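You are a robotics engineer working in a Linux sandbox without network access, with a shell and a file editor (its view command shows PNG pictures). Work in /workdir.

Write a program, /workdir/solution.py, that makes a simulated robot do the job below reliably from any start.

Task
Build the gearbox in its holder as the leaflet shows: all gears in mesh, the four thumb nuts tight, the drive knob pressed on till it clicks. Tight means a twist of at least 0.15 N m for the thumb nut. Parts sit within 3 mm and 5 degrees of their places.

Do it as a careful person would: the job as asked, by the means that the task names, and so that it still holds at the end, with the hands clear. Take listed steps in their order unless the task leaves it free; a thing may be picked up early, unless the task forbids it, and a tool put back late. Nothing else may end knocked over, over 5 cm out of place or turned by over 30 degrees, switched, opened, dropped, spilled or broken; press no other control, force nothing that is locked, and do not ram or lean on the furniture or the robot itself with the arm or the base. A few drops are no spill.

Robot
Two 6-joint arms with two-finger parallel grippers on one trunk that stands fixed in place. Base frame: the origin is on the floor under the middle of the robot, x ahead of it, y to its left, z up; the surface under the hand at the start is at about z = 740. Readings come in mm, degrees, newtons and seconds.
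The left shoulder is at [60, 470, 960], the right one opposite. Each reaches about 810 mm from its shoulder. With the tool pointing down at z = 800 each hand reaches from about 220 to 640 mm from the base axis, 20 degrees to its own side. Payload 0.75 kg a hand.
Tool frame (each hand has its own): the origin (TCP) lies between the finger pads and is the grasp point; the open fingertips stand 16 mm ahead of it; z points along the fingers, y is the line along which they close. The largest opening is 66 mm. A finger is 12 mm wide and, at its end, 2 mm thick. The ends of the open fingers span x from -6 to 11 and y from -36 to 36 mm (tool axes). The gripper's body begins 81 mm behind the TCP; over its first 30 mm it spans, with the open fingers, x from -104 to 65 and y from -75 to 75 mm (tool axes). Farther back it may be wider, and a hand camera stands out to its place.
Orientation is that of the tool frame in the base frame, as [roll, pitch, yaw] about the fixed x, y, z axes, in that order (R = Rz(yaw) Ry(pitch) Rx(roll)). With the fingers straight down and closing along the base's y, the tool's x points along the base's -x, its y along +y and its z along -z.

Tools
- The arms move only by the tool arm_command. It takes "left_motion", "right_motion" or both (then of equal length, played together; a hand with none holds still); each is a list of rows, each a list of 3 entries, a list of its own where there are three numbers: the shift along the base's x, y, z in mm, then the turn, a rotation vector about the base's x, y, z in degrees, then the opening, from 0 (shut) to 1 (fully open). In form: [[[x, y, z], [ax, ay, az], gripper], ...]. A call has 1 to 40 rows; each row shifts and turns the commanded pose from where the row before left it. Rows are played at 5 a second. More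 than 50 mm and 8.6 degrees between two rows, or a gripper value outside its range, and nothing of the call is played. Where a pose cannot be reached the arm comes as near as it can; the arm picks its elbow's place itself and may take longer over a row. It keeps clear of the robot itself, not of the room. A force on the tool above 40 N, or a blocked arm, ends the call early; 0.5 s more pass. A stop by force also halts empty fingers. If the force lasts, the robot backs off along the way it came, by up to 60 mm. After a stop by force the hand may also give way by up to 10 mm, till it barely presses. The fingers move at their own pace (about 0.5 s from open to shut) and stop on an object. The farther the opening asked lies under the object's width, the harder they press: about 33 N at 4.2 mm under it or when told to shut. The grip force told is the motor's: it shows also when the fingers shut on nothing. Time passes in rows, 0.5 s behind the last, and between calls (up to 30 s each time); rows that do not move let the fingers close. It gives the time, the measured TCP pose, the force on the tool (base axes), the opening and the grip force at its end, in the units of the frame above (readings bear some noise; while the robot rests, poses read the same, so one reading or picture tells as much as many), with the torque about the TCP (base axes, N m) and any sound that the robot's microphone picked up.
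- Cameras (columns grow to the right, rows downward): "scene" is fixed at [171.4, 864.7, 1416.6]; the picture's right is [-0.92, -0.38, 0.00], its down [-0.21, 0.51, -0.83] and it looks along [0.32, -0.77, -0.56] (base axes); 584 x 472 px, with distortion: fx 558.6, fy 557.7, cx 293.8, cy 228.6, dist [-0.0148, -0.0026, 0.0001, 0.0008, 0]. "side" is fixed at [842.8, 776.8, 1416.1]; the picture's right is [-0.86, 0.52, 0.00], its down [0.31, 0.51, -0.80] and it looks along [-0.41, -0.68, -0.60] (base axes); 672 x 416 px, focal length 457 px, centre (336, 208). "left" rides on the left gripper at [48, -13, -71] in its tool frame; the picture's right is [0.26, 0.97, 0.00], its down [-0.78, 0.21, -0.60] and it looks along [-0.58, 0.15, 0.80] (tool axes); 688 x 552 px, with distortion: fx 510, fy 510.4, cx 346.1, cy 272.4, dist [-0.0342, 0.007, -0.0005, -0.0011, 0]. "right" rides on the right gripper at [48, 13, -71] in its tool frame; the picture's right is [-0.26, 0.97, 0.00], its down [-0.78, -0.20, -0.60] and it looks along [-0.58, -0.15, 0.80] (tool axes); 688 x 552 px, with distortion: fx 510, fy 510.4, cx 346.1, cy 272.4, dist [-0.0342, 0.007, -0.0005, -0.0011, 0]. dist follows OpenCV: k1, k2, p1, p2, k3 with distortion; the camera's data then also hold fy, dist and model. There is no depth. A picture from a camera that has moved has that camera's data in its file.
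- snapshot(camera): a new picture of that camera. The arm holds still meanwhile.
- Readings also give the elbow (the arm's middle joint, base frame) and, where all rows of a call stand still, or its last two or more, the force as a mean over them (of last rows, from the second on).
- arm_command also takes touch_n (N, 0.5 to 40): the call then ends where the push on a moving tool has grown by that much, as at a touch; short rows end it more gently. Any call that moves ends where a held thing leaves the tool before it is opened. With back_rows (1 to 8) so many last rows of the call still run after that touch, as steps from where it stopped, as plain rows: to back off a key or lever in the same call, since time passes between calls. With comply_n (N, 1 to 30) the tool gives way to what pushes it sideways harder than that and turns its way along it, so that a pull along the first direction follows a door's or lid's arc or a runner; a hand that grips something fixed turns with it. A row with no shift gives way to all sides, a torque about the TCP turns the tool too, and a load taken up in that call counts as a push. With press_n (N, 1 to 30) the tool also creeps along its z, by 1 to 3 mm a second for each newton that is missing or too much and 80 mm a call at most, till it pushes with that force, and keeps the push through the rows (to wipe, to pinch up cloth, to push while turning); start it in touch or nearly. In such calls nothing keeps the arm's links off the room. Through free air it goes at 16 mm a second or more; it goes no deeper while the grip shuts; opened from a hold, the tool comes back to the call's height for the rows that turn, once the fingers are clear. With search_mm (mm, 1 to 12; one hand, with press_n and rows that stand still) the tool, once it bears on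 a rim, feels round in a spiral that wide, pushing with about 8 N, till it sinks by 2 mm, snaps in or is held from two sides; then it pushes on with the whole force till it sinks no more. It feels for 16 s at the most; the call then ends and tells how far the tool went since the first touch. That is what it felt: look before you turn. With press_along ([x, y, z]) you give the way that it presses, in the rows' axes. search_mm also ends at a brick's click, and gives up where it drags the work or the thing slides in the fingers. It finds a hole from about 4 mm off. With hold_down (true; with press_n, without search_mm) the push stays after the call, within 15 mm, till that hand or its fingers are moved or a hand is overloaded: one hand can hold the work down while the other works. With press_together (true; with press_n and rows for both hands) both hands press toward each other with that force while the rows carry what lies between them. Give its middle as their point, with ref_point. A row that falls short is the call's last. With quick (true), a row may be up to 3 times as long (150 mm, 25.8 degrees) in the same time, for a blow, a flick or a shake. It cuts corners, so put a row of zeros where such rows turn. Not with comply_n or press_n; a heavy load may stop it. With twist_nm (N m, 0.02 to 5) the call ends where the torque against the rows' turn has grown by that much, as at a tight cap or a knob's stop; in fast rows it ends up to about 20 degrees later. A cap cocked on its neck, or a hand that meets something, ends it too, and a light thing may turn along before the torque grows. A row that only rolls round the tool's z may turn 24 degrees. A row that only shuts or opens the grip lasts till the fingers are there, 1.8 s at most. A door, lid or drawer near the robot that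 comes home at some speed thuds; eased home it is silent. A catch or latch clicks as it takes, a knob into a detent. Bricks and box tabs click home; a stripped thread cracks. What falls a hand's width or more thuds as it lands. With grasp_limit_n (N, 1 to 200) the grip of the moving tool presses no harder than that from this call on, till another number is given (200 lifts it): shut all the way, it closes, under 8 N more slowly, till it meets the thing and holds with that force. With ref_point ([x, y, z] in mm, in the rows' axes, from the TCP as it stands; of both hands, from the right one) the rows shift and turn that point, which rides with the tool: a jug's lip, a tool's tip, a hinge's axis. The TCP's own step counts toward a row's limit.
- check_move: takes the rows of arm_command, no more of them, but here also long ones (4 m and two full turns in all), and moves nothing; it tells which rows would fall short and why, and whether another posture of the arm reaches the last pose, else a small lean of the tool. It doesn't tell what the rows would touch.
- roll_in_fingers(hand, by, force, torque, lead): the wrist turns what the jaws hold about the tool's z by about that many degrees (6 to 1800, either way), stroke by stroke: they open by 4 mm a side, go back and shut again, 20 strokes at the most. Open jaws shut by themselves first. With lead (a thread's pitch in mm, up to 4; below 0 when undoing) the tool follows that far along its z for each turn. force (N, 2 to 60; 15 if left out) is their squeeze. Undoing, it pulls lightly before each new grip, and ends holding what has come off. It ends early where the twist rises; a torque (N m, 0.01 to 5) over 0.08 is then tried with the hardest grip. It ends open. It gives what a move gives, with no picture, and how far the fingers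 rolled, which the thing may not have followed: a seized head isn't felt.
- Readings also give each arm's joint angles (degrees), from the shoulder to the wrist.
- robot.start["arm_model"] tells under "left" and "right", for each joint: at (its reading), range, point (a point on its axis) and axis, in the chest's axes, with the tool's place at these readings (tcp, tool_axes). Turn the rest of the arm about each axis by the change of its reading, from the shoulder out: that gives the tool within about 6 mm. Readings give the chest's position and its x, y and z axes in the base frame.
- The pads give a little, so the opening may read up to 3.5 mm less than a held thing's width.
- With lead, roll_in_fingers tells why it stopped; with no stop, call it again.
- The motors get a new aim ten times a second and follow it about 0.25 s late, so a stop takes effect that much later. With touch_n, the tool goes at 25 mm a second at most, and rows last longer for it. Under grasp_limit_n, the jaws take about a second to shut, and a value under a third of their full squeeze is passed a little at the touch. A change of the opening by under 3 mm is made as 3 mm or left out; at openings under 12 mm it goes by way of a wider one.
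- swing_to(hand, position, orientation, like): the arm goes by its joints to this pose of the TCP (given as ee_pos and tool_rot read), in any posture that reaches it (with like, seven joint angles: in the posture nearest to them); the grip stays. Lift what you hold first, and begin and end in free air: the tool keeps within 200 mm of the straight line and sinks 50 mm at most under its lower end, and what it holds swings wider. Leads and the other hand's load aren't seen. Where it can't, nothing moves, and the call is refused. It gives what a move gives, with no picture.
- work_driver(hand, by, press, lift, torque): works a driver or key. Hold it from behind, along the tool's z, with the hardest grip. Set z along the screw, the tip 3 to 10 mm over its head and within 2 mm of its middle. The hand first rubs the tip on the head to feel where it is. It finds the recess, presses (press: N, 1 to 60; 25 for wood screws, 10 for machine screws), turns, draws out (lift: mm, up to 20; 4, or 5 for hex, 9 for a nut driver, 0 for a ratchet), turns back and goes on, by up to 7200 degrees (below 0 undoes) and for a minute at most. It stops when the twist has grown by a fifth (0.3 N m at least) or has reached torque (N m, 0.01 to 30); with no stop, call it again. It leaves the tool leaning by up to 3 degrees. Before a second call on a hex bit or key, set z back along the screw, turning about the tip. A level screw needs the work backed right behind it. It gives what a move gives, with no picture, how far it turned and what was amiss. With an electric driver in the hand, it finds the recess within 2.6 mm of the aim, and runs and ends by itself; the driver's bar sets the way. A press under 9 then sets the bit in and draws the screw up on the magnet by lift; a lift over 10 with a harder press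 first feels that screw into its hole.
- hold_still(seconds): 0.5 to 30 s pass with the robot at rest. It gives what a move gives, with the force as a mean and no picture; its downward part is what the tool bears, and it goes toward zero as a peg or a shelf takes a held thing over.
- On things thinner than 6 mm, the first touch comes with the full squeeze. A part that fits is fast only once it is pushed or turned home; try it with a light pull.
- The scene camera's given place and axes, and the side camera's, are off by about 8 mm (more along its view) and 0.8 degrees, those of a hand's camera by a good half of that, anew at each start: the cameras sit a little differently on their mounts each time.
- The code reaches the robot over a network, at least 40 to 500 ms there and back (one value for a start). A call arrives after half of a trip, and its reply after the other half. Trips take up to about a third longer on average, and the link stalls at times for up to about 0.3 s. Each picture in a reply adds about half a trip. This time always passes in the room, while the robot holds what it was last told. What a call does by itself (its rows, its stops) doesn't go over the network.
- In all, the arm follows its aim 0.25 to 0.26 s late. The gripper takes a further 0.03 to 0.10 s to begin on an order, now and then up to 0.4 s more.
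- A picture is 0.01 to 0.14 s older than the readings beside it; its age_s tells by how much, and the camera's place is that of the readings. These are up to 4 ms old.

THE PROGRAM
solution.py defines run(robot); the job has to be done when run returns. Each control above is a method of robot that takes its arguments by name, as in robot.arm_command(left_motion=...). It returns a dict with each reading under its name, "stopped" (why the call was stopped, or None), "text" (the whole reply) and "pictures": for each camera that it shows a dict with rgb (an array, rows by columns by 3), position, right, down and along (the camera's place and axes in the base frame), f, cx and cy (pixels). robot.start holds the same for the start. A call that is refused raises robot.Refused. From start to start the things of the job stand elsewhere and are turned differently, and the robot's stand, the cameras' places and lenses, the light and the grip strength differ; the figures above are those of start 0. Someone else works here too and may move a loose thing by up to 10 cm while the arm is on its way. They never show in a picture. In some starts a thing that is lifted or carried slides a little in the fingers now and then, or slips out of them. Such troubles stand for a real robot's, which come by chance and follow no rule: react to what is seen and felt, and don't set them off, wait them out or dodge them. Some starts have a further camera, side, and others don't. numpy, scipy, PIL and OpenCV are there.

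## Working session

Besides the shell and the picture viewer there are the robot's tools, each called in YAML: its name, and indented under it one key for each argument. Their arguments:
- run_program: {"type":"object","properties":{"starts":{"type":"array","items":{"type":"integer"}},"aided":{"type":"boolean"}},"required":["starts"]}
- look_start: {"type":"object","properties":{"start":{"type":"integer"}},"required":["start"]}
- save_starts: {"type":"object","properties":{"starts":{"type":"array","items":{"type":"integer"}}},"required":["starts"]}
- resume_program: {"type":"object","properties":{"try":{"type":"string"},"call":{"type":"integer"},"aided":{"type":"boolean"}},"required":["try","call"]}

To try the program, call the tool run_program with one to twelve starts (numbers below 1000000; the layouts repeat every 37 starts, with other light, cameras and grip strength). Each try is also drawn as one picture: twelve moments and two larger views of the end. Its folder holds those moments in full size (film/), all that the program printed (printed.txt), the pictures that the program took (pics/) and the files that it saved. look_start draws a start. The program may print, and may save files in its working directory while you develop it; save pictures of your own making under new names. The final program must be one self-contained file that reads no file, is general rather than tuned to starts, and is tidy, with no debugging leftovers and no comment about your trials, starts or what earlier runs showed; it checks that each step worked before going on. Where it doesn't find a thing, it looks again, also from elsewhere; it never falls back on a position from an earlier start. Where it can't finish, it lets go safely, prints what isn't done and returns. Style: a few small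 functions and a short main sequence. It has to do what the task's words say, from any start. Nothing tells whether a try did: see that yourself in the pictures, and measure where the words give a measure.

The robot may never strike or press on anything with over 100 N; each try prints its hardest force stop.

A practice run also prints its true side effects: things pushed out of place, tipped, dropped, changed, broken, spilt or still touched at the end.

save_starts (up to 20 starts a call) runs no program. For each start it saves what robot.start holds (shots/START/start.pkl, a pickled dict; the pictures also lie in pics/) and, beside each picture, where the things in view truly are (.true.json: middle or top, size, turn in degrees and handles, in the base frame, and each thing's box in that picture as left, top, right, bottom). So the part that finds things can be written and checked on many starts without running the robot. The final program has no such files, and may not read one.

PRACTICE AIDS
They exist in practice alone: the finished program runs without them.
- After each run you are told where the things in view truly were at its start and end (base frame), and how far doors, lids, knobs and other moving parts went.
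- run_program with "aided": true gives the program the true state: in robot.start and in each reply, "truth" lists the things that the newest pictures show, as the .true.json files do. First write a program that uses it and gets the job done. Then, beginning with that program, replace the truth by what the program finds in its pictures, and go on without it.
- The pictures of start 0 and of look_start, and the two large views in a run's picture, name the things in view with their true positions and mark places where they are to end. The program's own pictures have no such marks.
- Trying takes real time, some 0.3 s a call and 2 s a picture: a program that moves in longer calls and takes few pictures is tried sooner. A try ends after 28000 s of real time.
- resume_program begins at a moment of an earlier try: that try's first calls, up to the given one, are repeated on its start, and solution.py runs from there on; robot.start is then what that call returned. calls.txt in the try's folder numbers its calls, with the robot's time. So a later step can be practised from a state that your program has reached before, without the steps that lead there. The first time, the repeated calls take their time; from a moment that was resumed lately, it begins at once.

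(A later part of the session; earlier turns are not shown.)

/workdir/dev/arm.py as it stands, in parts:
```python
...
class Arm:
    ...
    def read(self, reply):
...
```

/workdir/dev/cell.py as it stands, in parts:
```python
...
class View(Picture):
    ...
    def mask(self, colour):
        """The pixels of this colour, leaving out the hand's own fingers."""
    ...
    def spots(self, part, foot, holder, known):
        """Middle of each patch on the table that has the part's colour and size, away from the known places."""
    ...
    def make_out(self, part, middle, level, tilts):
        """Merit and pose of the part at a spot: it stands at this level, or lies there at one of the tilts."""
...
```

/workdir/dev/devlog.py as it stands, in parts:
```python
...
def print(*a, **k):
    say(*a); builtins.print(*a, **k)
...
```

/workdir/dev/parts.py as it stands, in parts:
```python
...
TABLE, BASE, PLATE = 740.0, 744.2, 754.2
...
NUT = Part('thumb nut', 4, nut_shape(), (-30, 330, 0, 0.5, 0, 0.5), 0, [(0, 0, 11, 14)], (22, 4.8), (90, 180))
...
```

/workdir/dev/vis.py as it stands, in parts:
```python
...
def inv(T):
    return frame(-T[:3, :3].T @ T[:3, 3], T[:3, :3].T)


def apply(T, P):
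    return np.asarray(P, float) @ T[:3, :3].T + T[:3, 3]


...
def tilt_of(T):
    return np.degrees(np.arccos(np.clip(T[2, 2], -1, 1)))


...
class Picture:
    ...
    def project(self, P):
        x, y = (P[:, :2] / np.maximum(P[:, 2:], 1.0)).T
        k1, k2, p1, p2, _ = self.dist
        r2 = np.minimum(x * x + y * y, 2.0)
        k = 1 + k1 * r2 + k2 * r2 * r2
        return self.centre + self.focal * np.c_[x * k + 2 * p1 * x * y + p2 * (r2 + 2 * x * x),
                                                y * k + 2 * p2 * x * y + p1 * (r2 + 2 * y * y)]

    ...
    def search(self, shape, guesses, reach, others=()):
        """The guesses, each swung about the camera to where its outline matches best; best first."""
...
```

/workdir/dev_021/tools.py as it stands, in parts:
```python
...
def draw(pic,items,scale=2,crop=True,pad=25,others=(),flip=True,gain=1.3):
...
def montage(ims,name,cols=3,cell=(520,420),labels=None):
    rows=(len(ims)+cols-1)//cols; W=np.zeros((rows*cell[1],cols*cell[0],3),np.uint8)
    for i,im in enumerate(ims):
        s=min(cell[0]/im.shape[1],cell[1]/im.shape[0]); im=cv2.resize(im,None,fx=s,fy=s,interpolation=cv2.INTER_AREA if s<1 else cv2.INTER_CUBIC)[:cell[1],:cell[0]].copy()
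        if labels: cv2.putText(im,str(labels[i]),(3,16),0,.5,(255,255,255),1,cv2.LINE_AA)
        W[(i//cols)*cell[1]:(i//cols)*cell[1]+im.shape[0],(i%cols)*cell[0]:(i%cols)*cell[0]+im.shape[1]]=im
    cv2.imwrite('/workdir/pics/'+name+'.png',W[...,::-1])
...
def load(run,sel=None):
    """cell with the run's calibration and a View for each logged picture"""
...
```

```bash
cd /workdir; for s in 13 20; do echo "--- $s"; awk '/== drop/{buf=""} {buf=buf"\n"$0} /STILL FALLEN/{print buf}' runs/028_start$s/log.txt | grep -v -E '   move|   line' | head -70 | cut -c1-160; done
```

```text
--- 13

== drop thumb nut [ 322.61 -123.17  842.08] 100 16.97651565154132
  !! 138 ['heard: thud, thud, thud, thud'] ['heard', 'pictures']
   it is not in the fingers
  [pic 47 call 142 t 239]
  found thumb nut 0.66 [498.8   -1.74 739.83] tilt 0
  found thumb nut 0.59 [545.48 -54.08 739.87] tilt 0
  found thumb nut 0.58 [545.6  -54.21 739.91] tilt 0
  found thumb nut 0.00 [ 225.37 -199.98  751.39] tilt 91
  found thumb nut 0.00 [531.04 -43.4  739.95] tilt 0
  found thumb nut 0.00 [502.33   0.62 739.91] tilt 0
  closer thumb nut [498.8   -1.74 739.83]
  [pic 48 call 144 t 243]
  closer thumb nut [545.48 -54.08 739.87]
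  [pic 49 call 146 t 245]
  found thumb nut 0.00 [548.69 -52.34 739.95] tilt 0
  closer thumb nut [545.6  -54.21 739.91]
  [pic 50 call 148 t 247]
  [pic 51 call 150 t 250]
  found thumb nut 0.60 [499.18  -2.18 739.84] tilt 0
  found thumb nut 0.00 [ 274.23 -250.98  740.06] tilt 0
  found thumb nut 0.00 [269.37 -13.97 739.93] tilt 0
  found thumb nut 0.00 [280.65   0.38 739.91] tilt 0
  found thumb nut 0.00 [510.08 -24.69 740.04] tilt 0
  found thumb nut 0.00 [266.86 205.09 739.96] tilt 0
  closer thumb nut [499.18  -2.18 739.84]
  [pic 52 call 152 t 256]
  [pic 53 call 154 t 259]
  found thumb nut 0.69 [ 223.3  -303.29  751.3 ] tilt 90
  found thumb nut 0.52 [498.87  -0.51 740.01] tilt 0
  found thumb nut 0.51 [499.82   3.5  739.94] tilt 0
  found thumb nut 0.00 [534.89 -52.04 739.92] tilt 0
  closer thumb nut [ 223.3  -303.29  751.3 ]
  [pic 54 call 156 t 263]
  closer thumb nut [498.87  -0.51 740.01]
  [pic 55 call 158 t 267]
  found thumb nut 0.51 [501.77   0.73 739.91] tilt 0
  closer thumb nut [499.82   3.5  739.94]
  [pic 56 call 162 t 278]
  found thumb nut 0.00 [505.09 -10.22 739.99] tilt 0
  found thumb nut 0.00 [548.08 -49.22 739.99] tilt 0
  [pic 57 call 165 t 284]
  [pic 58 call 167 t 287]
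  [pic 59 call 169 t 289]
  [pic 60 call 171 t 291]
  [pic 61 call 173 t 294]
  [pic 62 call 175 t 296]
  [pic 63 call 177 t 298]
  [pic 64 call 179 t 300]
  [pic 65 call 181 t 302]
  found thumb nut 0.87 [274.68 473.58 751.36] tilt 91
  found thumb nut 0.87 [783.27 792.41 751.18] tilt 88
  found thumb nut 0.85 [616.59 483.66 751.31] tilt 90
  found thumb nut 0.74 [625.07 470.48 751.17] tilt 89
  found thumb nut 0.71 [204.83 -19.04 751.27] tilt 90
  found thumb nut 0.50 [332.27 345.19 739.96] tilt 0
  found thumb nut 0.00 [272.39 565.76 740.07] tilt 0
  found thumb nut 0.00 [360.43 345.12 740.  ] tilt 0
  found thumb nut 0.00 [267.8  160.13 740.01] tilt 0
  found thumb nut 0.00 [500.78   4.22 739.97] tilt 0
  found thumb nut 0.00 [539.2   42.9  739.92] tilt 0
  found thumb nut 0.00 [550.06  48.51 739.96] tilt 0
  found thumb nut 0.00 [502.27  -5.04 739.95] tilt 0
  found thumb nut 0.00 [500.78   3.59 739.94] tilt 0
  found thumb nut 0.00 [548.52 -49.76 740.02] tilt 0
  found thumb nut 0.00 [268.47  52.12 739.99] tilt 0
  [pic 66 call 183 t 315]
  see fallen thumb nut [-1.17  2.58  1.21  7.49  5.66  2.73] share 0.51
  tip -inf False
thumb nut: there is no room to grip it
--- 20

== drop thumb nut [540.97 193.14 788.18] 45 9.5286133258469
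   it is not in the fingers
  [pic 54 call 197 t 359]
  found thumb nut 0.55 [469.05 218.39 740.26] tilt 0
  found thumb nut 0.00 [503.55 333.54 740.12] tilt 0
  closer thumb nut [469.05 218.39 740.26]
  [pic 55 call 199 t 361]
  found thumb nut 0.00 [423.81 331.78 751.34] tilt 91
  found thumb nut 0.00 [477.3  215.79 740.  ] tilt 0
  [pic 56 call 201 t 364]
  found thumb nut 0.74 [718.8   31.69 751.86] tilt 94
  found thumb nut 0.64 [469.09 217.99 739.87] tilt 0
  found thumb nut 0.00 [382.54 225.14 740.13] tilt 0
  found thumb nut 0.00 [345.78 305.41 739.99] tilt 0
  found thumb nut 0.00 [686.5   64.65 739.92] tilt 0
  found thumb nut 0.00 [686.82  99.   739.98] tilt 0
  [pic 57 call 203 t 373]
  see fallen thumb nut [ -3.42 -15.93  10.47   8.6    4.11  -0.98] share 0.49
thumb nut: it is not where it was
  [pic 58 call 205 t 375]
  found thumb nut 0.00 [676.39 119.57 739.75] tilt 0
  found thumb nut 0.00 [671.    72.17 739.99] tilt 0
  [pic 59 call 208 t 380]
  found thumb nut 0.00 [ 650.18 -125.89  739.93] tilt 0
  found thumb nut 0.00 [709.07 260.32 740.1 ] tilt 0
  [pic 60 call 210 t 384]
  found thumb nut 0.00 [684.29  97.86 739.85] tilt 0
  found thumb nut 0.00 [682.54  73.33 740.02] tilt 0
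  found thumb nut 0.00 [680.88  38.52 740.29] tilt 0
  found thumb nut 0.00 [669.78  -5.49 739.98] tilt 0
  [pic 61 call 213 t 391]
  [pic 62 call 215 t 394]
  [pic 63 call 217 t 396]
  [pic 64 call 219 t 399]
  [pic 65 call 221 t 401]
  [pic 66 call 223 t 404]
  [pic 67 call 225 t 406]
  [pic 68 call 227 t 408]
  [pic 69 call 229 t 410]
  found thumb nut 0.90 [426.86 315.7  751.42] tilt 92
  found thumb nut 0.83 [321.13 274.38 751.24] tilt 89
  found thumb nut 0.82 [492.64 310.33 751.34] tilt 91
  found thumb nut 0.81 [321.2  274.44 751.25] tilt 90
  found thumb nut 0.79 [473.57 202.67 751.39] tilt 91
  found thumb nut 0.78 [474.56 205.35 751.95] tilt 94
  found thumb nut 0.74 [755.16 695.66 751.91] tilt 94
  found thumb nut 0.73 [478.68 209.88 753.88] tilt 103
  found thumb nut 0.70 [362.6  326.71 751.22] tilt 89
  found thumb nut 0.64 [838.96 576.02 739.98] tilt 0
  found thumb nut 0.63 [838.31 548.2  739.96] tilt 0
  found thumb nut 0.63 [266.94 322.73 739.99] tilt 0
  found thumb nut 0.58 [354.8  325.91 740.03] tilt 0
  found thumb nut 0.53 [ 561.22 -180.67  740.11] tilt 0
  found thumb nut 0.00 [386.27 761.24 740.02] tilt 0
  found thumb nut 0.00 [487.14 763.31 739.99] tilt 0
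  found thumb nut 0.00 [506.77 370.83 739.94] tilt 0
  found thumb nut 0.00 [429.95 341.78 739.95] tilt 0
  found thumb nut 0.00 [289.47 306.95 739.96] tilt 0
  found thumb nut 0.00 [317.45 278.68 739.94] tilt 0
  found thumb nut 0.00 [359.32 252.33 739.95] tilt 0
  found thumb nut 0.00 [497.84 317.7  740.02] tilt 0
  found thumb nut 0.00 [507.63 308.95 740.02] tilt 0
  found thumb nut 0.00 [476.61 215.16 739.95] tilt 0
  found thumb nut 0.00 [371.54 222.54 739.94] tilt 0
  found thumb nut 0.00 [ 505.18 -256.23  739.96] tilt 0
  found thumb nut 0.00 [ 568.57 -184.57  739.97] tilt 0
  found thumb nut 0.00 [356.48 324.06 740.  ] tilt 0
  found thumb nut 0.00 [ 226.74 -242.41  739.97] tilt 0
  found thumb nut 0.00 [218.1  424.94 740.01] tilt 0
```

```bash
cd /workdir/dev; cat j1.py; grep -n -B6 'does not get there' ../runs/028_start17/log.txt | head -24 | cut -c1-220; grep -n -B8 'does not get there' ../runs/028_start7/log.txt | cut -c1-220
```

```text
import sys,pickle,numpy as np
np.set_printoptions(suppress=True,precision=1,linewidth=200)
L=pickle.load(open(f'/workdir/runs/{sys.argv[1]}/log.pkl','rb'))
for c,k,kw,r in L['trace']:
    if int(sys.argv[2])<=c<=int(sys.argv[3]):
        h=kw.get('hand') or ('left' if 'left_motion' in kw else 'right')
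        print(c,k[:5],h[0],len(kw.get(h+'_motion',[])),r['time'],np.array(r[h+'_joint angles'])[[0,1,3,4,5,6]],r[h+'_ee_pos'],r[h+'_contact_force'],r[h+'_moment'],r[h+'_width'],r[h+'_grip_force'],r['stopped'] or '')
343-  see fallen sun gear [ 0.51 -0.18 -0.29 -0.51 -0.52 -2.66] share 0.58
344-  tip -25.7 (array([323.68,  -1.18, 740.43]), 'to tilt 8', 'put lean 55 swing 60')
345-  grip right lean 44 swing 97 [438.43  54.1  755.48] tilt 103
346-   move [  2.84  -6.94  26.83 -22.65 -33.2  -12.35] [-0. -1.  1. -1. -1.  1.] [ 15.76  30.08 -40.74] F 4.1
347-   move [  7.92  -2.34  32.09 -41.22 -49.07 -27.59] [-0. -1.  1. -1. -1.  0.] [ 51.04  38.75 -98.48] F 6.5
348-   line [103.27 -19.85] [ -5.8  -35.46  61.87] h 90.3 F 6.5
349:sun gear: the right arm does not get there
--
355-  see fallen sun gear [-1.42  2.44  0.3   1.45  1.69  3.08] share 0.58
356-  tip -25.5 (array([323.86,  -1.48, 740.92]), 'to tilt 10', 'put lean 55 swing 60')
357-  grip right lean 45 swing 98 [438.31  52.95 757.28] tilt 105
358-   move [ 10.06  -7.7   25.74 -47.02 -53.73 -43.96] [-0. -1.  1. -1. -1.  1.] [  6.3  107.53 -64.49] F -1.3
359-   move [  9.95  -4.25  25.52 -48.54 -53.55 -41.7 ] [-0. -1.  1. -1. -1.  0.] [ 23.43  89.51 -83.75] F 4.3
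360-   line [141.66 -20.19] [ -2.17 -35.51  81.49] h 46.8 F 4.3
361:sun gear: the right arm does not get there
--
367-  see fallen sun gear [1.14 3.56 1.55 0.63 0.36 0.78] share 0.69
368-  tip -25.1 (array([ 445.25, -196.3 ,  742.13]), 'to tilt 16', 'put lean 45 swing -64')
369-  grip right lean 49 swing -83 [435.55  50.62 757.71] tilt 106
370-   move [  23.79   23.58 -108.84 -205.05  -47.63  148.9 ] [ 1.  1. -0. -1. -1.  1.] [ -49.04 -242.85 -199.1 ] F -6.5
371-   move [  14.25   35.1   -65.24 -207.01   41.03  194.46] [ 1.  1. -1. -1.  1. -1.] [-27.38 -77.55 -86.14] F 3.8
372-   line [118.27 -24.4 ] [-36.55 -26.35 -22.54] h 57.9 F 3.8
373:sun gear: the right arm does not get there
--
383-   move [-7.96  7.66 -9.06 -0.03  2.4   0.02] [-1.  1. -1. -0.  1. -1.] [ 32.67  64.47 -18.23] F -0.4
384-  [pic 81 call 364 t 872]
385-  see fallen thumb nut [-0.89  0.86 -0.07 -0.97  0.33 12.52] share 0.94
386-  tip -31.6 (array([339.09, 155.36, 751.93]), 'to tilt 94', 'put lean 45 swing 108')
387-  grip left lean 40 swing 25 [303.82   0.77 754.19] tilt 179
388-   move [-15.54  20.43  -1.8   65.36  -7.41 -71.41] [ 0.  1. -0.  1. -1. -1.] [-72.69 102.92 -91.42] F 0.3
389-   move [-16.14  23.98  -3.4   73.01  -6.01 -79.65] [-1.  1. -1.  1.  1. -1.] [ -85.67  108.3  -107.07] F 3.3
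390-   line [  51.92 -102.22] [-14.28 -19.46  -4.57] h 142.6 F 3.3
391:thumb nut: the left arm does not get there
```

```bash
cd /workdir/dev; sed -n 336,342p ../runs/028_start17/log.txt | cut -c1-150; python3 - <<'EOF'
from tools import *
from cell import *
def tr(run,c0,c1):
    L=pickle.load(open(f'/workdir/runs/{run}/log.pkl','rb'))
    for c,k,kw,r in L['trace']:
        if c0<=c<=c1:
            h=kw.get('hand') or ('left' if 'left_motion' in kw else 'right')
            print(c,k[:5],h[0],len(kw.get(h+'_motion',[])),r['time'],np.array(r[h+'_joint angles'])[[0,1,3,4,5,6]],r[h+'_ee_pos'],r[h+'_tool_rot'],r[h+'_elbow'],r['stopped'] or '')
tr('028_start7',360,368)
import re
t=open('/workdir/runs/028_start17/log.txt').read().split('\n')
c=int(re.search(r'call (\d+)',t[341]).group(1)); tr('028_start17',c-2,c+5)
EOF
python3 - <<'EOF'
import pickle
s=pickle.load(open('/workdir/shots/0/start.pkl','rb'))
print({k:v for k,v in s['arm_model']['left'].items() if k in('range','at')})
EOF
```

```text
   it is not in the fingers
   move [-0.06  0.12 -0.1  -0.02  0.35 -0.07] [-1. -1.  1.  0. -1.  1.] [-0.86  0.49 -0.56] F -0.5
  [pic 89 call 314 t 645]
  found sun gear 0.71 [437.96  54.06 755.89] tilt 104
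   move [ 0.04  0.07  0.17  0.14 -0.14 -0.11] [ 1. -1.  1. -0.  1.  1.] [-0.18 -0.66 -1.2 ] F 1.1
   move [ 0.14  0.11 -0.14 -0.25  0.14  0.1 ] [ 1.  1. -1.  0.  1.  1.] [-0.12 -0.56 -0.35] F -0.6
  [pic 90 call 318 t 659]
361 arm_c r 19 866.0 [ 70.7  51.6  31.6   2.4 125.2   5.3] [210.4, -19.5, 959.3] [-179.8, -28.5, -113.7] [150.0, -212.9, 1099.0] 
362 swing l 0 867.2 [ -0.4 -17.4 117.7   2.   78.4  -3.5] [327.1, 464.9, 1010.8] [-178.1, 1.4, 177.3] [27.0, 469.8, 1264.0] 
363 arm_c l 22 871.8 [56.1 32.5 83.   1.9 71.9 -1.5] [309.3, 87.3, 853.5] [-178.1, -7.3, 123.0] [178.1, 294.0, 1180.9] 
365 arm_c l 4 881.7 [47.2 24.6 85.2  1.9 76.1 -2.5] [354.9, 142.0, 907.2] [-177.9, -5.8, 130.8] [181.9, 339.0, 1208.3] 
366 arm_c l 15 884.3 [ 54.4  14.2 108.8 -13.3  27.1  30.7] [359.0, 88.6, 901.7] [-174.7, 30.7, 147.5] [137.1, 362.8, 1236.1] 
367 arm_c l 39 892.7 [ 53.8  13.5 109.9 -14.   25.4  31.3] [362.6, 92.3, 904.0] [-174.2, 32.0, 148.3] [136.0, 367.1, 1238.1] 
368 arm_c l 14 896.1 [ 50.9  20.4  70.4   2.6 101.9  -4.5] [316.0, 141.2, 1021.4] [-176.3, -12.5, 124.0] [161.0, 345.0, 1219.8] 
316 swing r 0 653.8 [  0.6 -16.5 116.8   1.3  77.6   2.2] [334.2, -462.9, 1011.3] [178.6, 2.0, 178.0] [32.0, -470.1, 1265.0] 
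317 arm_c r 23 659.3 [57.7 54.9 44.7  2.1 77.7  3. ] [366.6, 28.5, 834.7] [177.8, 2.7, -125.7] [209.0, -234.0, 1084.1] 
319 arm_c r 20 665.2 [ 64.9  69.1  22.2 -24.4  89.9 -48. ] [388.7, 35.9, 822.9] [-164.1, -18.7, -69.5] [188.2, -197.0, 1011.0] 
320 arm_c r 21 668.1 [ 59.8  67.7  15.5  -7.3 104.1 -30.5] [369.1, 12.1, 857.1] [-177.4, -10.0, -91.3] [211.0, -211.1, 1019.1] 
321 arm_c r 17 672.4 [ 39.9  16.  114.1  70.   49.9  -6.6] [301.0, -81.6, 915.3] [129.4, -13.9, -175.6] [168.0, -379.9, 1231.9] 
323 arm_c r 23 682.5 [ 42.9  28.4 105.4  70.8  48.   -8.6] [312.2, -44.4, 860.2] [131.3, -14.5, -173.7] [202.9, -337.1, 1195.2] 
{'at': [55.23, 32.66, 0.0, 61.96, 0.15, 86.2, 54.96], 'range': [[-175.0, 175.0], [-104.0, 70.0], [0.0, 0.0], [2.0, 178.0], [-175.0, 175.0], [-105.0, 126.0], [-175.0, 175.0]]}
```

```bash
cd /workdir/dev; python3 j1.py 028_start7 352 361 | cut -c1-110; python3 - <<'EOF'
import glob,re,numpy as np,collections
# how often did free moves end far from their aim in the full batches?
for b in ('024','025','028'):
    for f in sorted(glob.glob(f'/workdir/runs/{b}_start*/log.txt')):
        L=open(f).read().split('\n'); bad=[]
        for i,l in enumerate(L):
            if l.startswith('   move'):
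                v=[np.array(x.split(),float) for x in re.findall(r'\[([^\]]*)\]',l)]
                if np.abs(v[0]).max()>2.5: bad.append((i+1,round(np.abs(v[0]).max()),round(np.linalg.norm(v[2]))))
        if bad: print(f.split('/')[3],len(bad),bad[:9])
EOF
```

```text
352 arm_c r 6 838.0 [ 63.5  44.   74.3  18.7  61.7 -92.1] [241.5, 20.4, 801.1] [0.1, 0.0, -4.9] [0.19, -0.06, 
354 arm_c r 5 840.7 [ 68.2  42.5  72.1   4.1  64.4 -80. ] [242.2, 20.6, 817.3] [-0.9, -0.8, -3.9] [0.19, -0.05
355 arm_c r 2 842.7 [ 68.2  42.4  72.2   4.3  64.3 -80.1] [242.0, 20.5, 817.0] [2.4, 7.6, -0.5] [-0.26, 0.03, 
356 arm_c r 2 844.3 [ 68.1  42.4  72.3   4.4  64.2 -80.3] [242.1, 20.4, 816.9] [2.5, 5.6, -0.1] [-0.22, 0.03, 
357 arm_c r 2 845.9 [ 68.   42.4  72.3   4.6  64.2 -80.4] [242.3, 20.4, 816.9] [2.5, 6.0, -0.7] [-0.22, 0.04, 
358 arm_c r 4 847.8 [ 67.8  36.8  67.4   4.3  74.3 -79.8] [244.3, 19.9, 891.3] [0.0, 1.0, -3.8] [0.21, 0.01, -
359 arm_c r 17 852.2 [ 71.   51.   41.5   2.3 116.2   5.1] [207.9, -19.1, 914.0] [-4.6, -13.8, -2.4] [0.22, -0
361 arm_c r 19 866.0 [ 70.7  51.6  31.6   2.4 125.2   5.3] [210.4, -19.5, 959.3] [-3.8, -13.8, -3.0] [0.21, -0
025_start26 1 [(617, 3, 4)]
028_start0 1 [(141, 7, 35)]
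028_start10 1 [(214, 8, 23)]
028_start13 2 [(423, 6, 6), (478, 4, 10)]
028_start17 18 [(346, 33, 53), (347, 49, 117), (350, 69, 97), (353, 69, 96), (358, 54, 126), (359, 54, 125), (362, 87, 127), (365, 152, 254), (370, 205, 318)]
028_start22 1 [(182, 7, 35)]
028_start26 3 [(138, 5, 15), (260, 9, 19), (314, 7, 21)]
028_start5 2 [(179, 10, 19), (320, 9, 3)]
028_start7 19 [(382, 85, 475), (383, 9, 75), (388, 71, 156), (389, 80, 175), (392, 25, 179), (394, 40, 296), (398, 45, 214), (417, 15, 111), (419, 19, 109)]
```

```bash
cd /workdir; p(){ sed -n "$(($2-3)),$(($2+1))p" runs/028_start$1/log.txt | cut -c1-150; echo; }; p 0 141; p 10 214; p 22 182; p 26 138;  p 26 260; p 5 179; p 5 320; p 13 423
```

```text
   move [-0.07 -0.03  0.15  0.14 -0.06  0.16] [ 0. -1. -0. -0.  1.  0.] [-0.53 -0.6  -0.28] F -4.9
  [pic 47 call 133 t 232]
  in hand [-0.06  0.41  0.21 -0.79 -0.28  0.44] share 0.72 15 width 6.7
   move [ 0.14  5.03 -6.92 -0.09  3.    0.12] [ 0. -1.  0. -1.  1.  1.] [33.72  1.15 -9.35] F -0.9
== drop sun gear [ 509.03 -106.72  852.78] 100 21.22551917905814

   move [-0.13  0.01  0.04 -0.1   0.16  0.09] [ 0. -1. -0.  0.  1. -0.] [-0.8  -0.17 -0.31] F -4.6
  [pic 56 call 201 t 419]
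  in hand [ 0.74  0.1  -0.39  0.02 -0.9   0.09] share 0.90 0 width 20.7
   move [ 0.12  4.23 -8.15 -0.15  4.08  0.07] [ 0. -0.  0. -1.  1. -0.] [21.14  0.76  8.5 ] F -3.9
== drop thumb nut [379.13 -50.79 839.52] 100 18.6934403775996

   move [ 0.15 -0.13  0.31 -0.16  0.11  0.26] [-0. -1. -1. -0.  1.  0.] [-1.71  0.18  0.06] F -4.3
  [pic 51 call 171 t 359]
  in hand [-0.17  0.03  0.18  0.06 -0.14 -0.05] share 0.81 7 width 6.5
   move [-0.02  5.5  -6.67  0.1   3.13  0.06] [ 0. -0.  0. -1.  1.  1.] [ 28.73   2.05 -20.48] F 0.3
== drop middle carrier [608.35 188.98 800.1 ] 45 23.37079497809907

   move [-0.15  0.01  0.04  0.23 -0.01 -0.14] [ 0. -1. -1. -0.  1.  0.] [-0.19 -0.25 -0.3 ] F -5.2
  [pic 46 call 134 t 247]
  in hand [-1.11 -0.12 -0.22  0.12  0.08  0.2 ] share 0.89 0 width 6.7
   move [ 0.06  1.51 -5.18  0.03  2.27  0.01] [-0.  1. -1.  1.  1.  0.] [ 7.17 -1.22 13.65] F -0.5
== drop middle carrier [387.14  48.08 827.73] 100 14.73607196196252

   move [ 0.18  0.08  0.05  0.15  0.04 -0.19] [-0. -1. -1. -0.  1.  0.] [-0.59 -0.22 -0.98] F -4.7
  [pic 62 call 239 t 474]
  in hand [ 0.47  0.36 -0.23 -0.29 -0.1  -0.43] share 0.85 0 width 6.7
   move [ 0.02  4.92 -8.51 -0.33  4.26 -0.16] [ 0. -0.  0. -1.  1. -0.] [18.8   1.62  4.59] F -3.3
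== drop sun gear [365.8  -75.68 847.86] 100 22.69100569634029

   move [-0.15 -0.32  0.6  -0.12 -0.24 -0.13] [ 0. -1. -0.  0.  1.  0.] [-1.37  0.14  0.2 ] F -3.6
  [pic 52 call 172 t 386]
  in hand [ 0.99  0.34 -0.65  0.9  -0.47  0.56] share 0.88 0 width 20.8
   move [ 0.1   5.   -9.54 -0.17  5.3   0.08] [-0. -0.  0.  1.  1.  0.] [17.86 -1.53  6.53] F -1.9
== drop thumb nut [348.02 -27.65 839.15] 100 17.82431250141041

   move [-0.16  0.18  0.31  0.43 -0.43 -0.44] [ 0. -1. -0. -0.  1.  0.] [-2.19 -0.98 -2.56] F -3.9
  [pic 70 call 296 t 668]
  in hand [ 0.76  0.3  -0.72 -1.24 -0.26  0.81] share 0.84 0 width 13.6
   move [ 0.09  4.07 -8.63 -0.14  4.6   0.3 ] [ 0.  1. -1. -1.  1.  1.] [ 2.42 -0.49  1.68] F 1.0
== drop planet gear [571.76 -62.62 809.9 ] 70 12.741506563073393

   move [-0.2  -0.02  0.24 -0.17  0.09  0.26] [ 0. -1. -0.  0.  1. -0.] [-1.48  0.52 -0.99] F -4.2
  [pic 111 call 313 t 539]
  in hand [ 0.93  0.11  0.48 -0.76 -0.15  0.17] share 0.83 7 width 46.9
   move [ 0.07  2.46 -5.74 -0.13  3.08  0.06] [-0.  1. -1.  0.  1. -0.] [2.6  1.28 5.13] F 0.7
== drop drive knob [ 517.66 -182.63  838.09] 100 13.166670670882347
```

```bash
cd /workdir/dev; cat > w8.py <<'EOF'
from tools import *
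import cell as C, sys
from cell import *
C.say=lambda *a:None
ims=[];lab=[]
for run,pics in eval(sys.argv[1]):
    c,V,D=load('028_start%d'%run,pics)
    old=pickle.loads(pickle.load(open(f'/workdir/runs/028_start{run}/marks.pkl','rb'))['survey'])['things']
    known=[T for n,T,b in old if n in('ring gear','cover')]
    for i in pics:
        v=V[i]
        for sp in v.spots(NUT,TABLE,c.holder,known):
            m,T=v.make_out(NUT,*sp,NUT.tilts)
            if m>0.54:
                uv=v.project(apply(inv(v.camera)@T,[(0,0,9)])).astype(int)[0]; val=np.median(v.hsv[max(uv[1]-3,0):uv[1]+4,max(uv[0]-3,0):uv[0]+4].reshape(-1,3),0)
                ims.append(draw(v,[(NUT.shape,inv(v.camera)@T)],3,pad=25,others=[v.fingers],gain=1.6)); lab.append(f'{run} {i} {m:.2f} t{tilt_of(T):.0f} d{np.linalg.norm((inv(v.camera)@T)[:3,3]):.0f} v{val[2]:.2f}')
                print(len(ims),lab[-1],T[:2,3].round(),val)
montage(ims[:24],'a',6,(270,230),lab)
EOF
python3 w8.py "[(20,[54,55,56,61,62,63,64,65]),(13,[47,53,57,58])]"
```

```text
1 20 54 0.58 t0 d223 v1.19 [469. 218.] [23.15  0.86  1.19]
2 20 54 0.93 t0 d320 v0.17 [606. 119.] [19.2   0.1   0.17]
3 20 55 0.79 t90 d195 v0.42 [432. 303.] [26.81  0.21  0.42]
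4 20 55 0.92 t0 d345 v0.23 [605. 119.] [22.57  0.13  0.23]
5 20 56 0.65 t0 d300 v0.15 [469. 218.] [21.02  0.68  0.15]
6 20 56 0.90 t0 d368 v0.16 [605. 119.] [17.22  0.1   0.16]
7 20 56 0.72 t98 d453 v0.44 [712.  36.] [32.19  0.14  0.44]
8 20 62 0.74 t95 d476 v0.47 [751. 709.] [28.86  0.3   0.47]
9 20 62 0.60 t0 d517 v1.09 [838. 548.] [41.71  0.09  1.09]
10 20 63 0.61 t0 d549 v1.22 [839. 576.] [41.81  0.09  1.22]
11 20 65 0.75 t103 d347 v0.27 [478. 210.] [21.04  0.11  0.27]
12 20 65 0.93 t0 d428 v0.16 [605. 119.] [34.37  0.08  0.16]
13 13 47 0.55 t0 d424 v0.42 [502.   1.] [163.14   0.63   0.42]
14 13 47 0.63 t0 d433 v0.42 [545. -54.] [162.1    0.64   0.42]
15 13 47 0.59 t0 d433 v0.42 [546. -54.] [162.1    0.64   0.42]
16 13 53 0.65 t90 d324 v0.06 [ 231. -315.] [23.52  0.42  0.06]
17 13 58 0.88 t88 d528 v0.47 [782. 792.] [28.82  0.29  0.47]
```

View /workdir/pics/a.png

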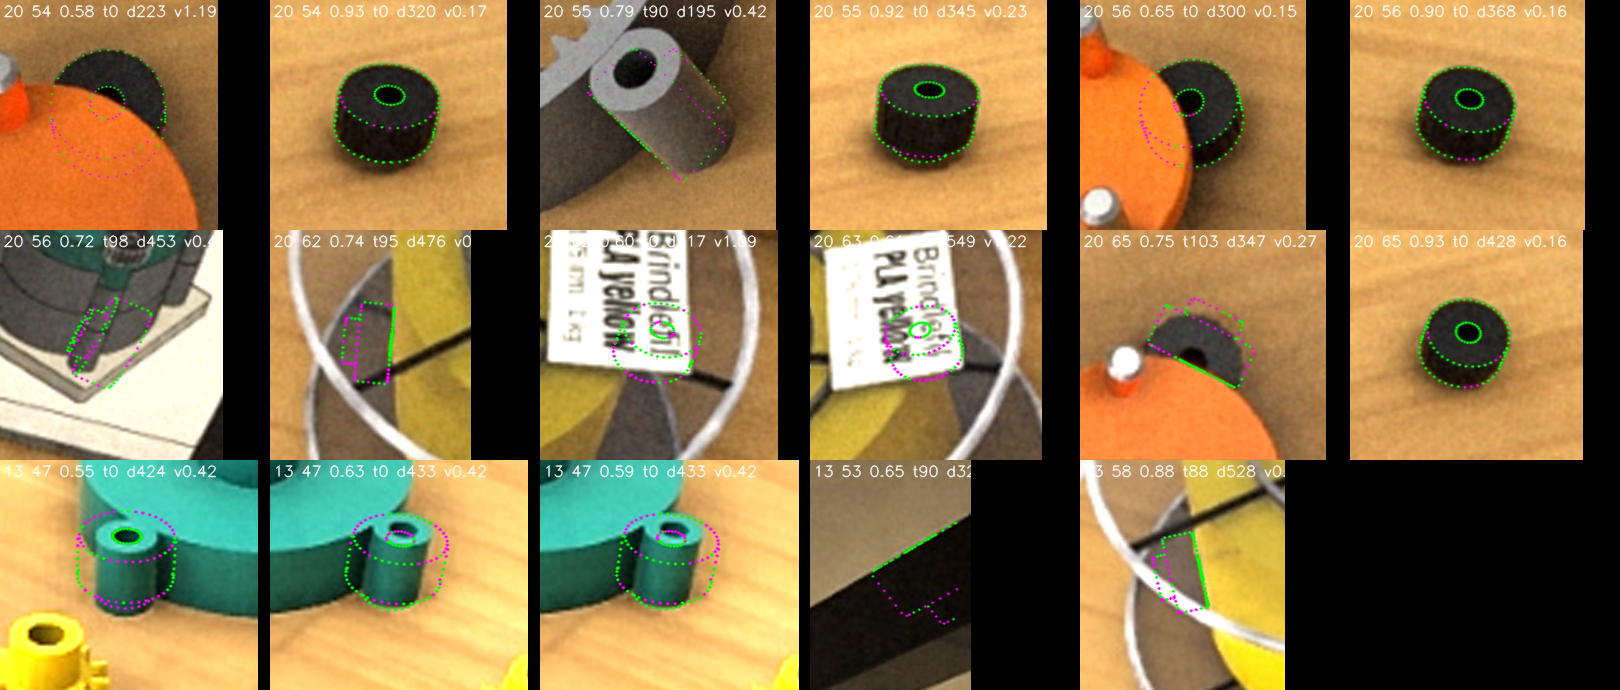

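```bash
cd /workdir/dev; cat > w9.py <<'EOF'
from tools import *
import cell as C, sys, glob
from cell import *
C.say=lambda *a:None
for run in sorted(glob.glob('/workdir/runs/02[458]_*')):
    run=run.split('/')[-1]
    c,V,D=load(run,range(18))
    old=pickle.loads(pickle.load(open(f'/workdir/runs/{run}/marks.pkl','rb'))['survey'])['things']; out={'thumb nut':[],'ring gear':[]}
    for n,T,b in old:
        if n not in out: continue
        for v in V[:18]:
            P=apply(inv(v.camera)@T,[(7*np.cos(a),7*np.sin(a),14) if n[0]=='t' else (44*np.cos(a),44*np.sin(a),12) for a in np.arange(40)*np.pi/20]); uv=v.project(P).astype(int)
            if (uv>5).all() and (uv<v.size-5).all() and v.clear[uv[:,1],uv[:,0]].all() and P[0,2]>0:
                v.mask(NUT.colour); out[n].append(np.percentile(v.hsv[uv[:,1],uv[:,0],2],50 if n[0]=='t' else 15))
    print(run,*[np.percentile(o,[5,50,90,100]) for o in out.values()])
EOF
python3 w9.py
```

```text
024_start0 [0.18 0.28 0.33 0.43] [0.18 0.22 0.35 0.38]Traceback (most recent call last):
  File "/workdir/dev/w9.py", line 15, in <module>
    print(run,*[np.percentile(o,[5,50,90,100]) for o in out.values()])
                ~~~~~~~~~~~~~^^^^^^^^^^^^^^^^^
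    return _quantile_unchecked(
        a, q, axis, out, overwrite_input, method, keepdims, weights)
    return _ureduce(a,
                    func=_quantile_ureduce_func,
    ...<5 lines>...
                    overwrite_input=overwrite_input,
                    method=method)
    r = func(a, **kwargs)
    result = _quantile(arr,
                       quantiles=q,
    ...<2 lines>...
                       out=out,
                       weights=wgt)
    slices_having_nans = np.isnan(arr[-1, ...])
                                  ~~~^^^^^^^^^
IndexError: index -1 is out of bounds for axis 0 with size 0
```

```bash
cd /workdir; grep -h 'see fallen' runs/028_*/log.txt | awk '{print $3,$4,$NF}' | sort | awk '{a[$1" "$2]=a[$1" "$2]" "$3} END{for(k in a) print k":"a[k]}'; grep -h -B12 'see fallen' runs/028_*/log.txt | grep found | grep -v -E 'tilt 0$| 0.00 ' | awk '{print $2,$3,$4"/"$NF}' | sort | awk '{a[$1" "$2]=a[$1" "$2]" "$3} END{for(k in a) print k":"a[k]}'; awk '/== drop output/{f=1} f' runs/028_start20/log.txt | grep -v '  move' | head -14; awk '/== drop sun/{f=1} f' runs/028_start7/log.txt | grep -v -E '  move|line|sink|pic ' | head -24
```

```text
middle carrier: 0.52 0.55 0.68 0.69 0.86 0.89 0.90
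planet gear: 0.54 0.73 0.76 0.78 0.79
output carrier: 0.77 0.82 0.82 0.82 0.83 0.85 0.87 0.88 0.89 0.90
sun gear: 0.57 0.58 0.58 0.62 0.67 0.67 0.68 0.69 0.71 0.71 0.76 0.76 0.78
thumb nut: 0.00 0.00 0.00 0.05 0.21 0.44 0.44 0.49 0.51 0.60 0.78 0.80 0.82 0.84 0.84 0.88 0.91 0.93 0.94 0.94 0.96 0.96 0.98 0.99 0.99
drive knob: 0.81 0.83 0.85 0.87 0.88 0.88 0.89 0.89 0.89 0.90 0.90 0.93 0.96 0.99
middle carrier: 0.71/55 0.73/56 0.82/56 0.83/56 0.96/55 0.99/55 1.02/56
planet gear: 0.71/90 0.77/178 0.84/95 0.87/91 0.94/129
output carrier: 0.92/48 0.95/47 0.95/48 0.95/48 0.95/48 0.96/48 0.96/48 0.97/126 0.97/126 1.00/48
sun gear: 0.70/105 0.70/110 0.71/104 0.73/105 0.73/107 0.73/107 0.73/111 0.76/103 0.76/107 0.80/107 0.82/104 0.85/104 0.85/105 0.86/101
thumb nut: 0.64/93 0.65/90 0.70/90 0.70/92 0.71/90 0.73/90 0.74/87 0.74/94 0.76/90 0.76/90 0.76/90 0.77/89 0.81/91 0.82/87 0.85/88 0.87/89 0.89/89 0.89/89 0.92/90 0.94/89 0.98/179 1.03/179 1.03/179 1.04/179 1.04/179 1.04/179 1.06/90 1.07/90 1.08/90
drive knob: 0.85/180 0.99/180 0.99/90 1.00/180 1.01/90 1.01/90 1.02/180 1.03/180 1.03/89 1.06/180 1.06/90 1.07/90 1.10/90 1.10/90
== drop output carrier [427.92 246.28 789.01] 45 21.48493775371741
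   it is not in the fingers
  [pic 119 call 363 t 666]
  found output carrier 0.92 [431.29 263.06 748.88] tilt 48
  [pic 120 call 365 t 672]
  see fallen output carrier [ 0.29 -0.02  0.26  0.1  -0.22  0.04] share 0.77
  tip -inf False
output carrier: there is no room to grip it
  [pic 121 call 367 t 675]
  found output carrier 0.96 [431.23 262.97 748.88] tilt 48
  [pic 122 call 369 t 680]
  see fallen output carrier [ 0.22 -0.17  0.29  0.08 -0.09  0.01] share 0.82
  tip -inf False
output carrier: there is no room to grip it
== drop sun gear [404.24 230.03 812.4 ] 70 14.116030022491941
   it is not in the fingers
  found sun gear 0.73 [369.6  256.67 758.5 ] tilt 107
  see fallen sun gear [ 1.81 -0.23 -0.24 -0.21 -1.98  0.19] share 0.76
  tip -25.0 (array([510.95, 334.59, 756.84]), 'to tilt 105', 'put lean 5 swing 47')
  grip left lean 5 swing -5 [370.36 256.39 756.84] tilt 105
  at pick [-0.57 -0.53 -0.13  0.03 -0.24  0.03] F 2.6
  found sun gear 0.73 [504.95 340.6  761.94] tilt 111
  see fallen sun gear [-4.48  0.03  1.19  2.85  3.87  2.86] share 0.62
  tip -14.6 (array([503.88, 346.52, 740.96]), 'to tilt 11', 'put lean 45 swing 74')
  grip left lean 60 swing 58 [502.18 339.71 765.55] tilt 116
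  at pick [ 0.71 -0.36  0.06 -0.3   0.26 -0.22] F 4.8
sun gear: the fingers do not close on it
  found sun gear 0.70 [505.15 353.63 761.01] tilt 110
  see fallen sun gear [ 4.47 -0.79  0.39 -3.19 -4.17 -5.47] share 0.68
  tip -13.1 (array([505.1 , 361.21, 741.89]), 'to tilt 15', 'put lean 40 swing 43')
  grip left lean 50 swing 62 [506.78 353.58 756.75] tilt 105
  at pick [ 0.54  1.19  0.15 -0.13  0.26 -0.21] F 2.8
  found sun gear 0.78 [502.45 359.31 740.01] tilt 0
== result sun gear 3 picks  
  see output carrier [ 0.09  0.22 -0.05 -0.02 -0.02  0.08] share 0.90 seen 1.00
  merit -3.4
  grip left lean 0 swing -1 [299.51 288.61 740.19] tilt 0
  at pick [ 0.47 -0.39  0.12 -0.03  0.25  0.1 ] F 3.2
```

```bash
cd /workdir/dev; cat j7.py; python3 j7.py 2>&1 | tail -24 | cut -c1-230
```

```text
import pickle,sys,glob,numpy as np
np.set_printoptions(suppress=True,precision=1,linewidth=200)
for f in sorted(glob.glob('/workdir/runs/02[2-9]_*/log.pkl')):
    D=pickle.load(open(f,'rb')); T=D['trace']
    for i,(n,k,kw,r) in enumerate(T):
        if r.get('stopped') and 'left the tool' in r['stopped']:
            print(f,n,r['stopped'][:30],r.get('heard'))
            for n,k,kw,r in T[i-3:i+2]:
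                h='left' if 'left_motion' in kw or kw.get('hand')=='left' else 'right'
                rows=kw.get(h+'_motion',[])
                print('   ',n,k[:5],h[0],len(rows),'t',r['time'],r[h+'_ee_pos'],'w',r[h+'_width'],'g',r[h+'_grip_force'],r[h+'_contact_force'],np.array([np.linalg.norm(x[0]) for x in rows]) if len(rows)<16 else '',{a:b for a,b in kw.items() if 'motion' not in a})
/workdir/runs/025_start20/log.pkl 315 stopped in row 5 (left hand):  thud
    311 arm_c l 5 t 543.9 [329.6, -155.8, 783.3] w 29.4 g 0.1 [-3.7, 6.3, 3.4] [2.9 2.4 2.4 2.3 0. ] {}
    312 arm_c l 2 t 545.1 [330.3, -157.3, 786.1] w 12.7 g 33.3 [-4.3, 8.2, -0.1] [18.5  0. ] {'grasp_limit_n': 200}
    313 arm_c l 6 t 547.0 [329.9, -158.3, 818.6] w 12.7 g 33.1 [1.8, -3.8, -3.8] [23.8  4.3  8.2  9.7  4.2  0. ] {}
    315 arm_c l 5 t 550.1 [327.0, -158.9, 914.7] w 0.0 g 23.1 [-4.4, 8.4, -1.8] [18.6 20.6 25.4 20.6 13. ] {}
    316 arm_c l 2 t 551.3 [328.2, -160.9, 920.0] w 22.0 g 0.1 [0.9, -4.4, -2.5] [27.9  0. ] {}
/workdir/runs/025_start24/log.pkl 101 stopped in row 5 (left hand):  None
    97 arm_c l 4 t 216.4 [315.4, 297.8, 793.0] w 22.0 g 0.1 [-1.0, 1.4, 2.1] [9.1 2.9 2.7 0. ] {}
    98 arm_c l 2 t 217.9 [314.3, 298.1, 793.2] w 6.4 g 31.0 [2.8, -1.9, 0.1] [8.1 0. ] {'grasp_limit_n': 200}
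    99 arm_c l 6 t 220.1 [313.2, 297.9, 824.6] w 6.4 g 31.2 [-0.2, 1.5, -5.9] [11.8  6.8  8.3  6.7  4.3  0. ] {}
    101 arm_c l 5 t 223.8 [312.6, 298.8, 920.0] w 0.0 g 22.8 [1.3, -1.0, 0.8] [14.  21.3 26.3 21.3 13.3] {}
    102 arm_c l 2 t 225.4 [312.7, 299.0, 920.3] w 15.2 g 0.0 [1.4, -2.5, -1.9] [6.5 0. ] {}
/workdir/runs/025_start24/log.pkl 114 stopped in row 5 (left hand):  thud, thud, thud
    110 arm_c l 4 t 244.9 [296.5, 338.2, 791.3] w 21.6 g 0.1 [-0.7, 0.2, 2.4] [1.8 2.3 2.4 0. ] {}
    111 arm_c l 2 t 246.4 [296.1, 338.7, 791.4] w 6.4 g 30.8 [0.3, -0.4, 0.7] [5.4 0. ] {'grasp_limit_n': 200}
    112 arm_c l 6 t 248.6 [295.9, 339.7, 823.0] w 6.4 g 31.1 [0.3, 0.1, -6.0] [10.3  6.8  8.3  6.8  4.3  0. ] {}
    114 arm_c l 5 t 252.4 [296.8, 339.4, 911.5] w 0.0 g 24.0 [1.8, -0.9, -0.7] [14.5 21.7 26.8 21.7 13.5] {}
    115 arm_c l 2 t 254.0 [297.2, 339.4, 911.9] w 15.2 g 0.0 [-1.0, 0.3, -3.1] [5.3 0. ] {}
/workdir/runs/025_start34/log.pkl 478 stopped in row 11 (right hand) thud
    474 arm_c r 2 t 937.7 [328.9, -387.3, 777.3] w 20.4 g 29.8 [0.6, -0.2, -0.4] [5.1 0. ] {'grasp_limit_n': 200}
    475 arm_c r 6 t 939.6 [328.8, -386.8, 807.6] w 20.4 g 29.7 [-0.4, -0.5, -6.2] [8.7 8.2 8.2 6.7 4.2 0. ] {}
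    477 arm_c r 5 t 941.9 [328.3, -385.9, 887.4] w 20.4 g 30.3 [0.1, -0.9, -5.5] [11.3 17.9 22.2 17.9 11.3] {}
    478 arm_c r 13 t 945.4 [476.2, -74.6, 887.8] w 0.0 g 23.4 [5.6, 5.4, 1.2] [19.3 19.8 26.6 33.1 39.3 43.4 44.5 42.2 37.2 30.9 25.1 21.7  0. ] {}
    479 arm_c r 2 t 946.8 [476.9, -74.4, 889.5] w 29.1 g 0.1 [2.9, 1.6, -3.2] [19.2  0. ] {}
```

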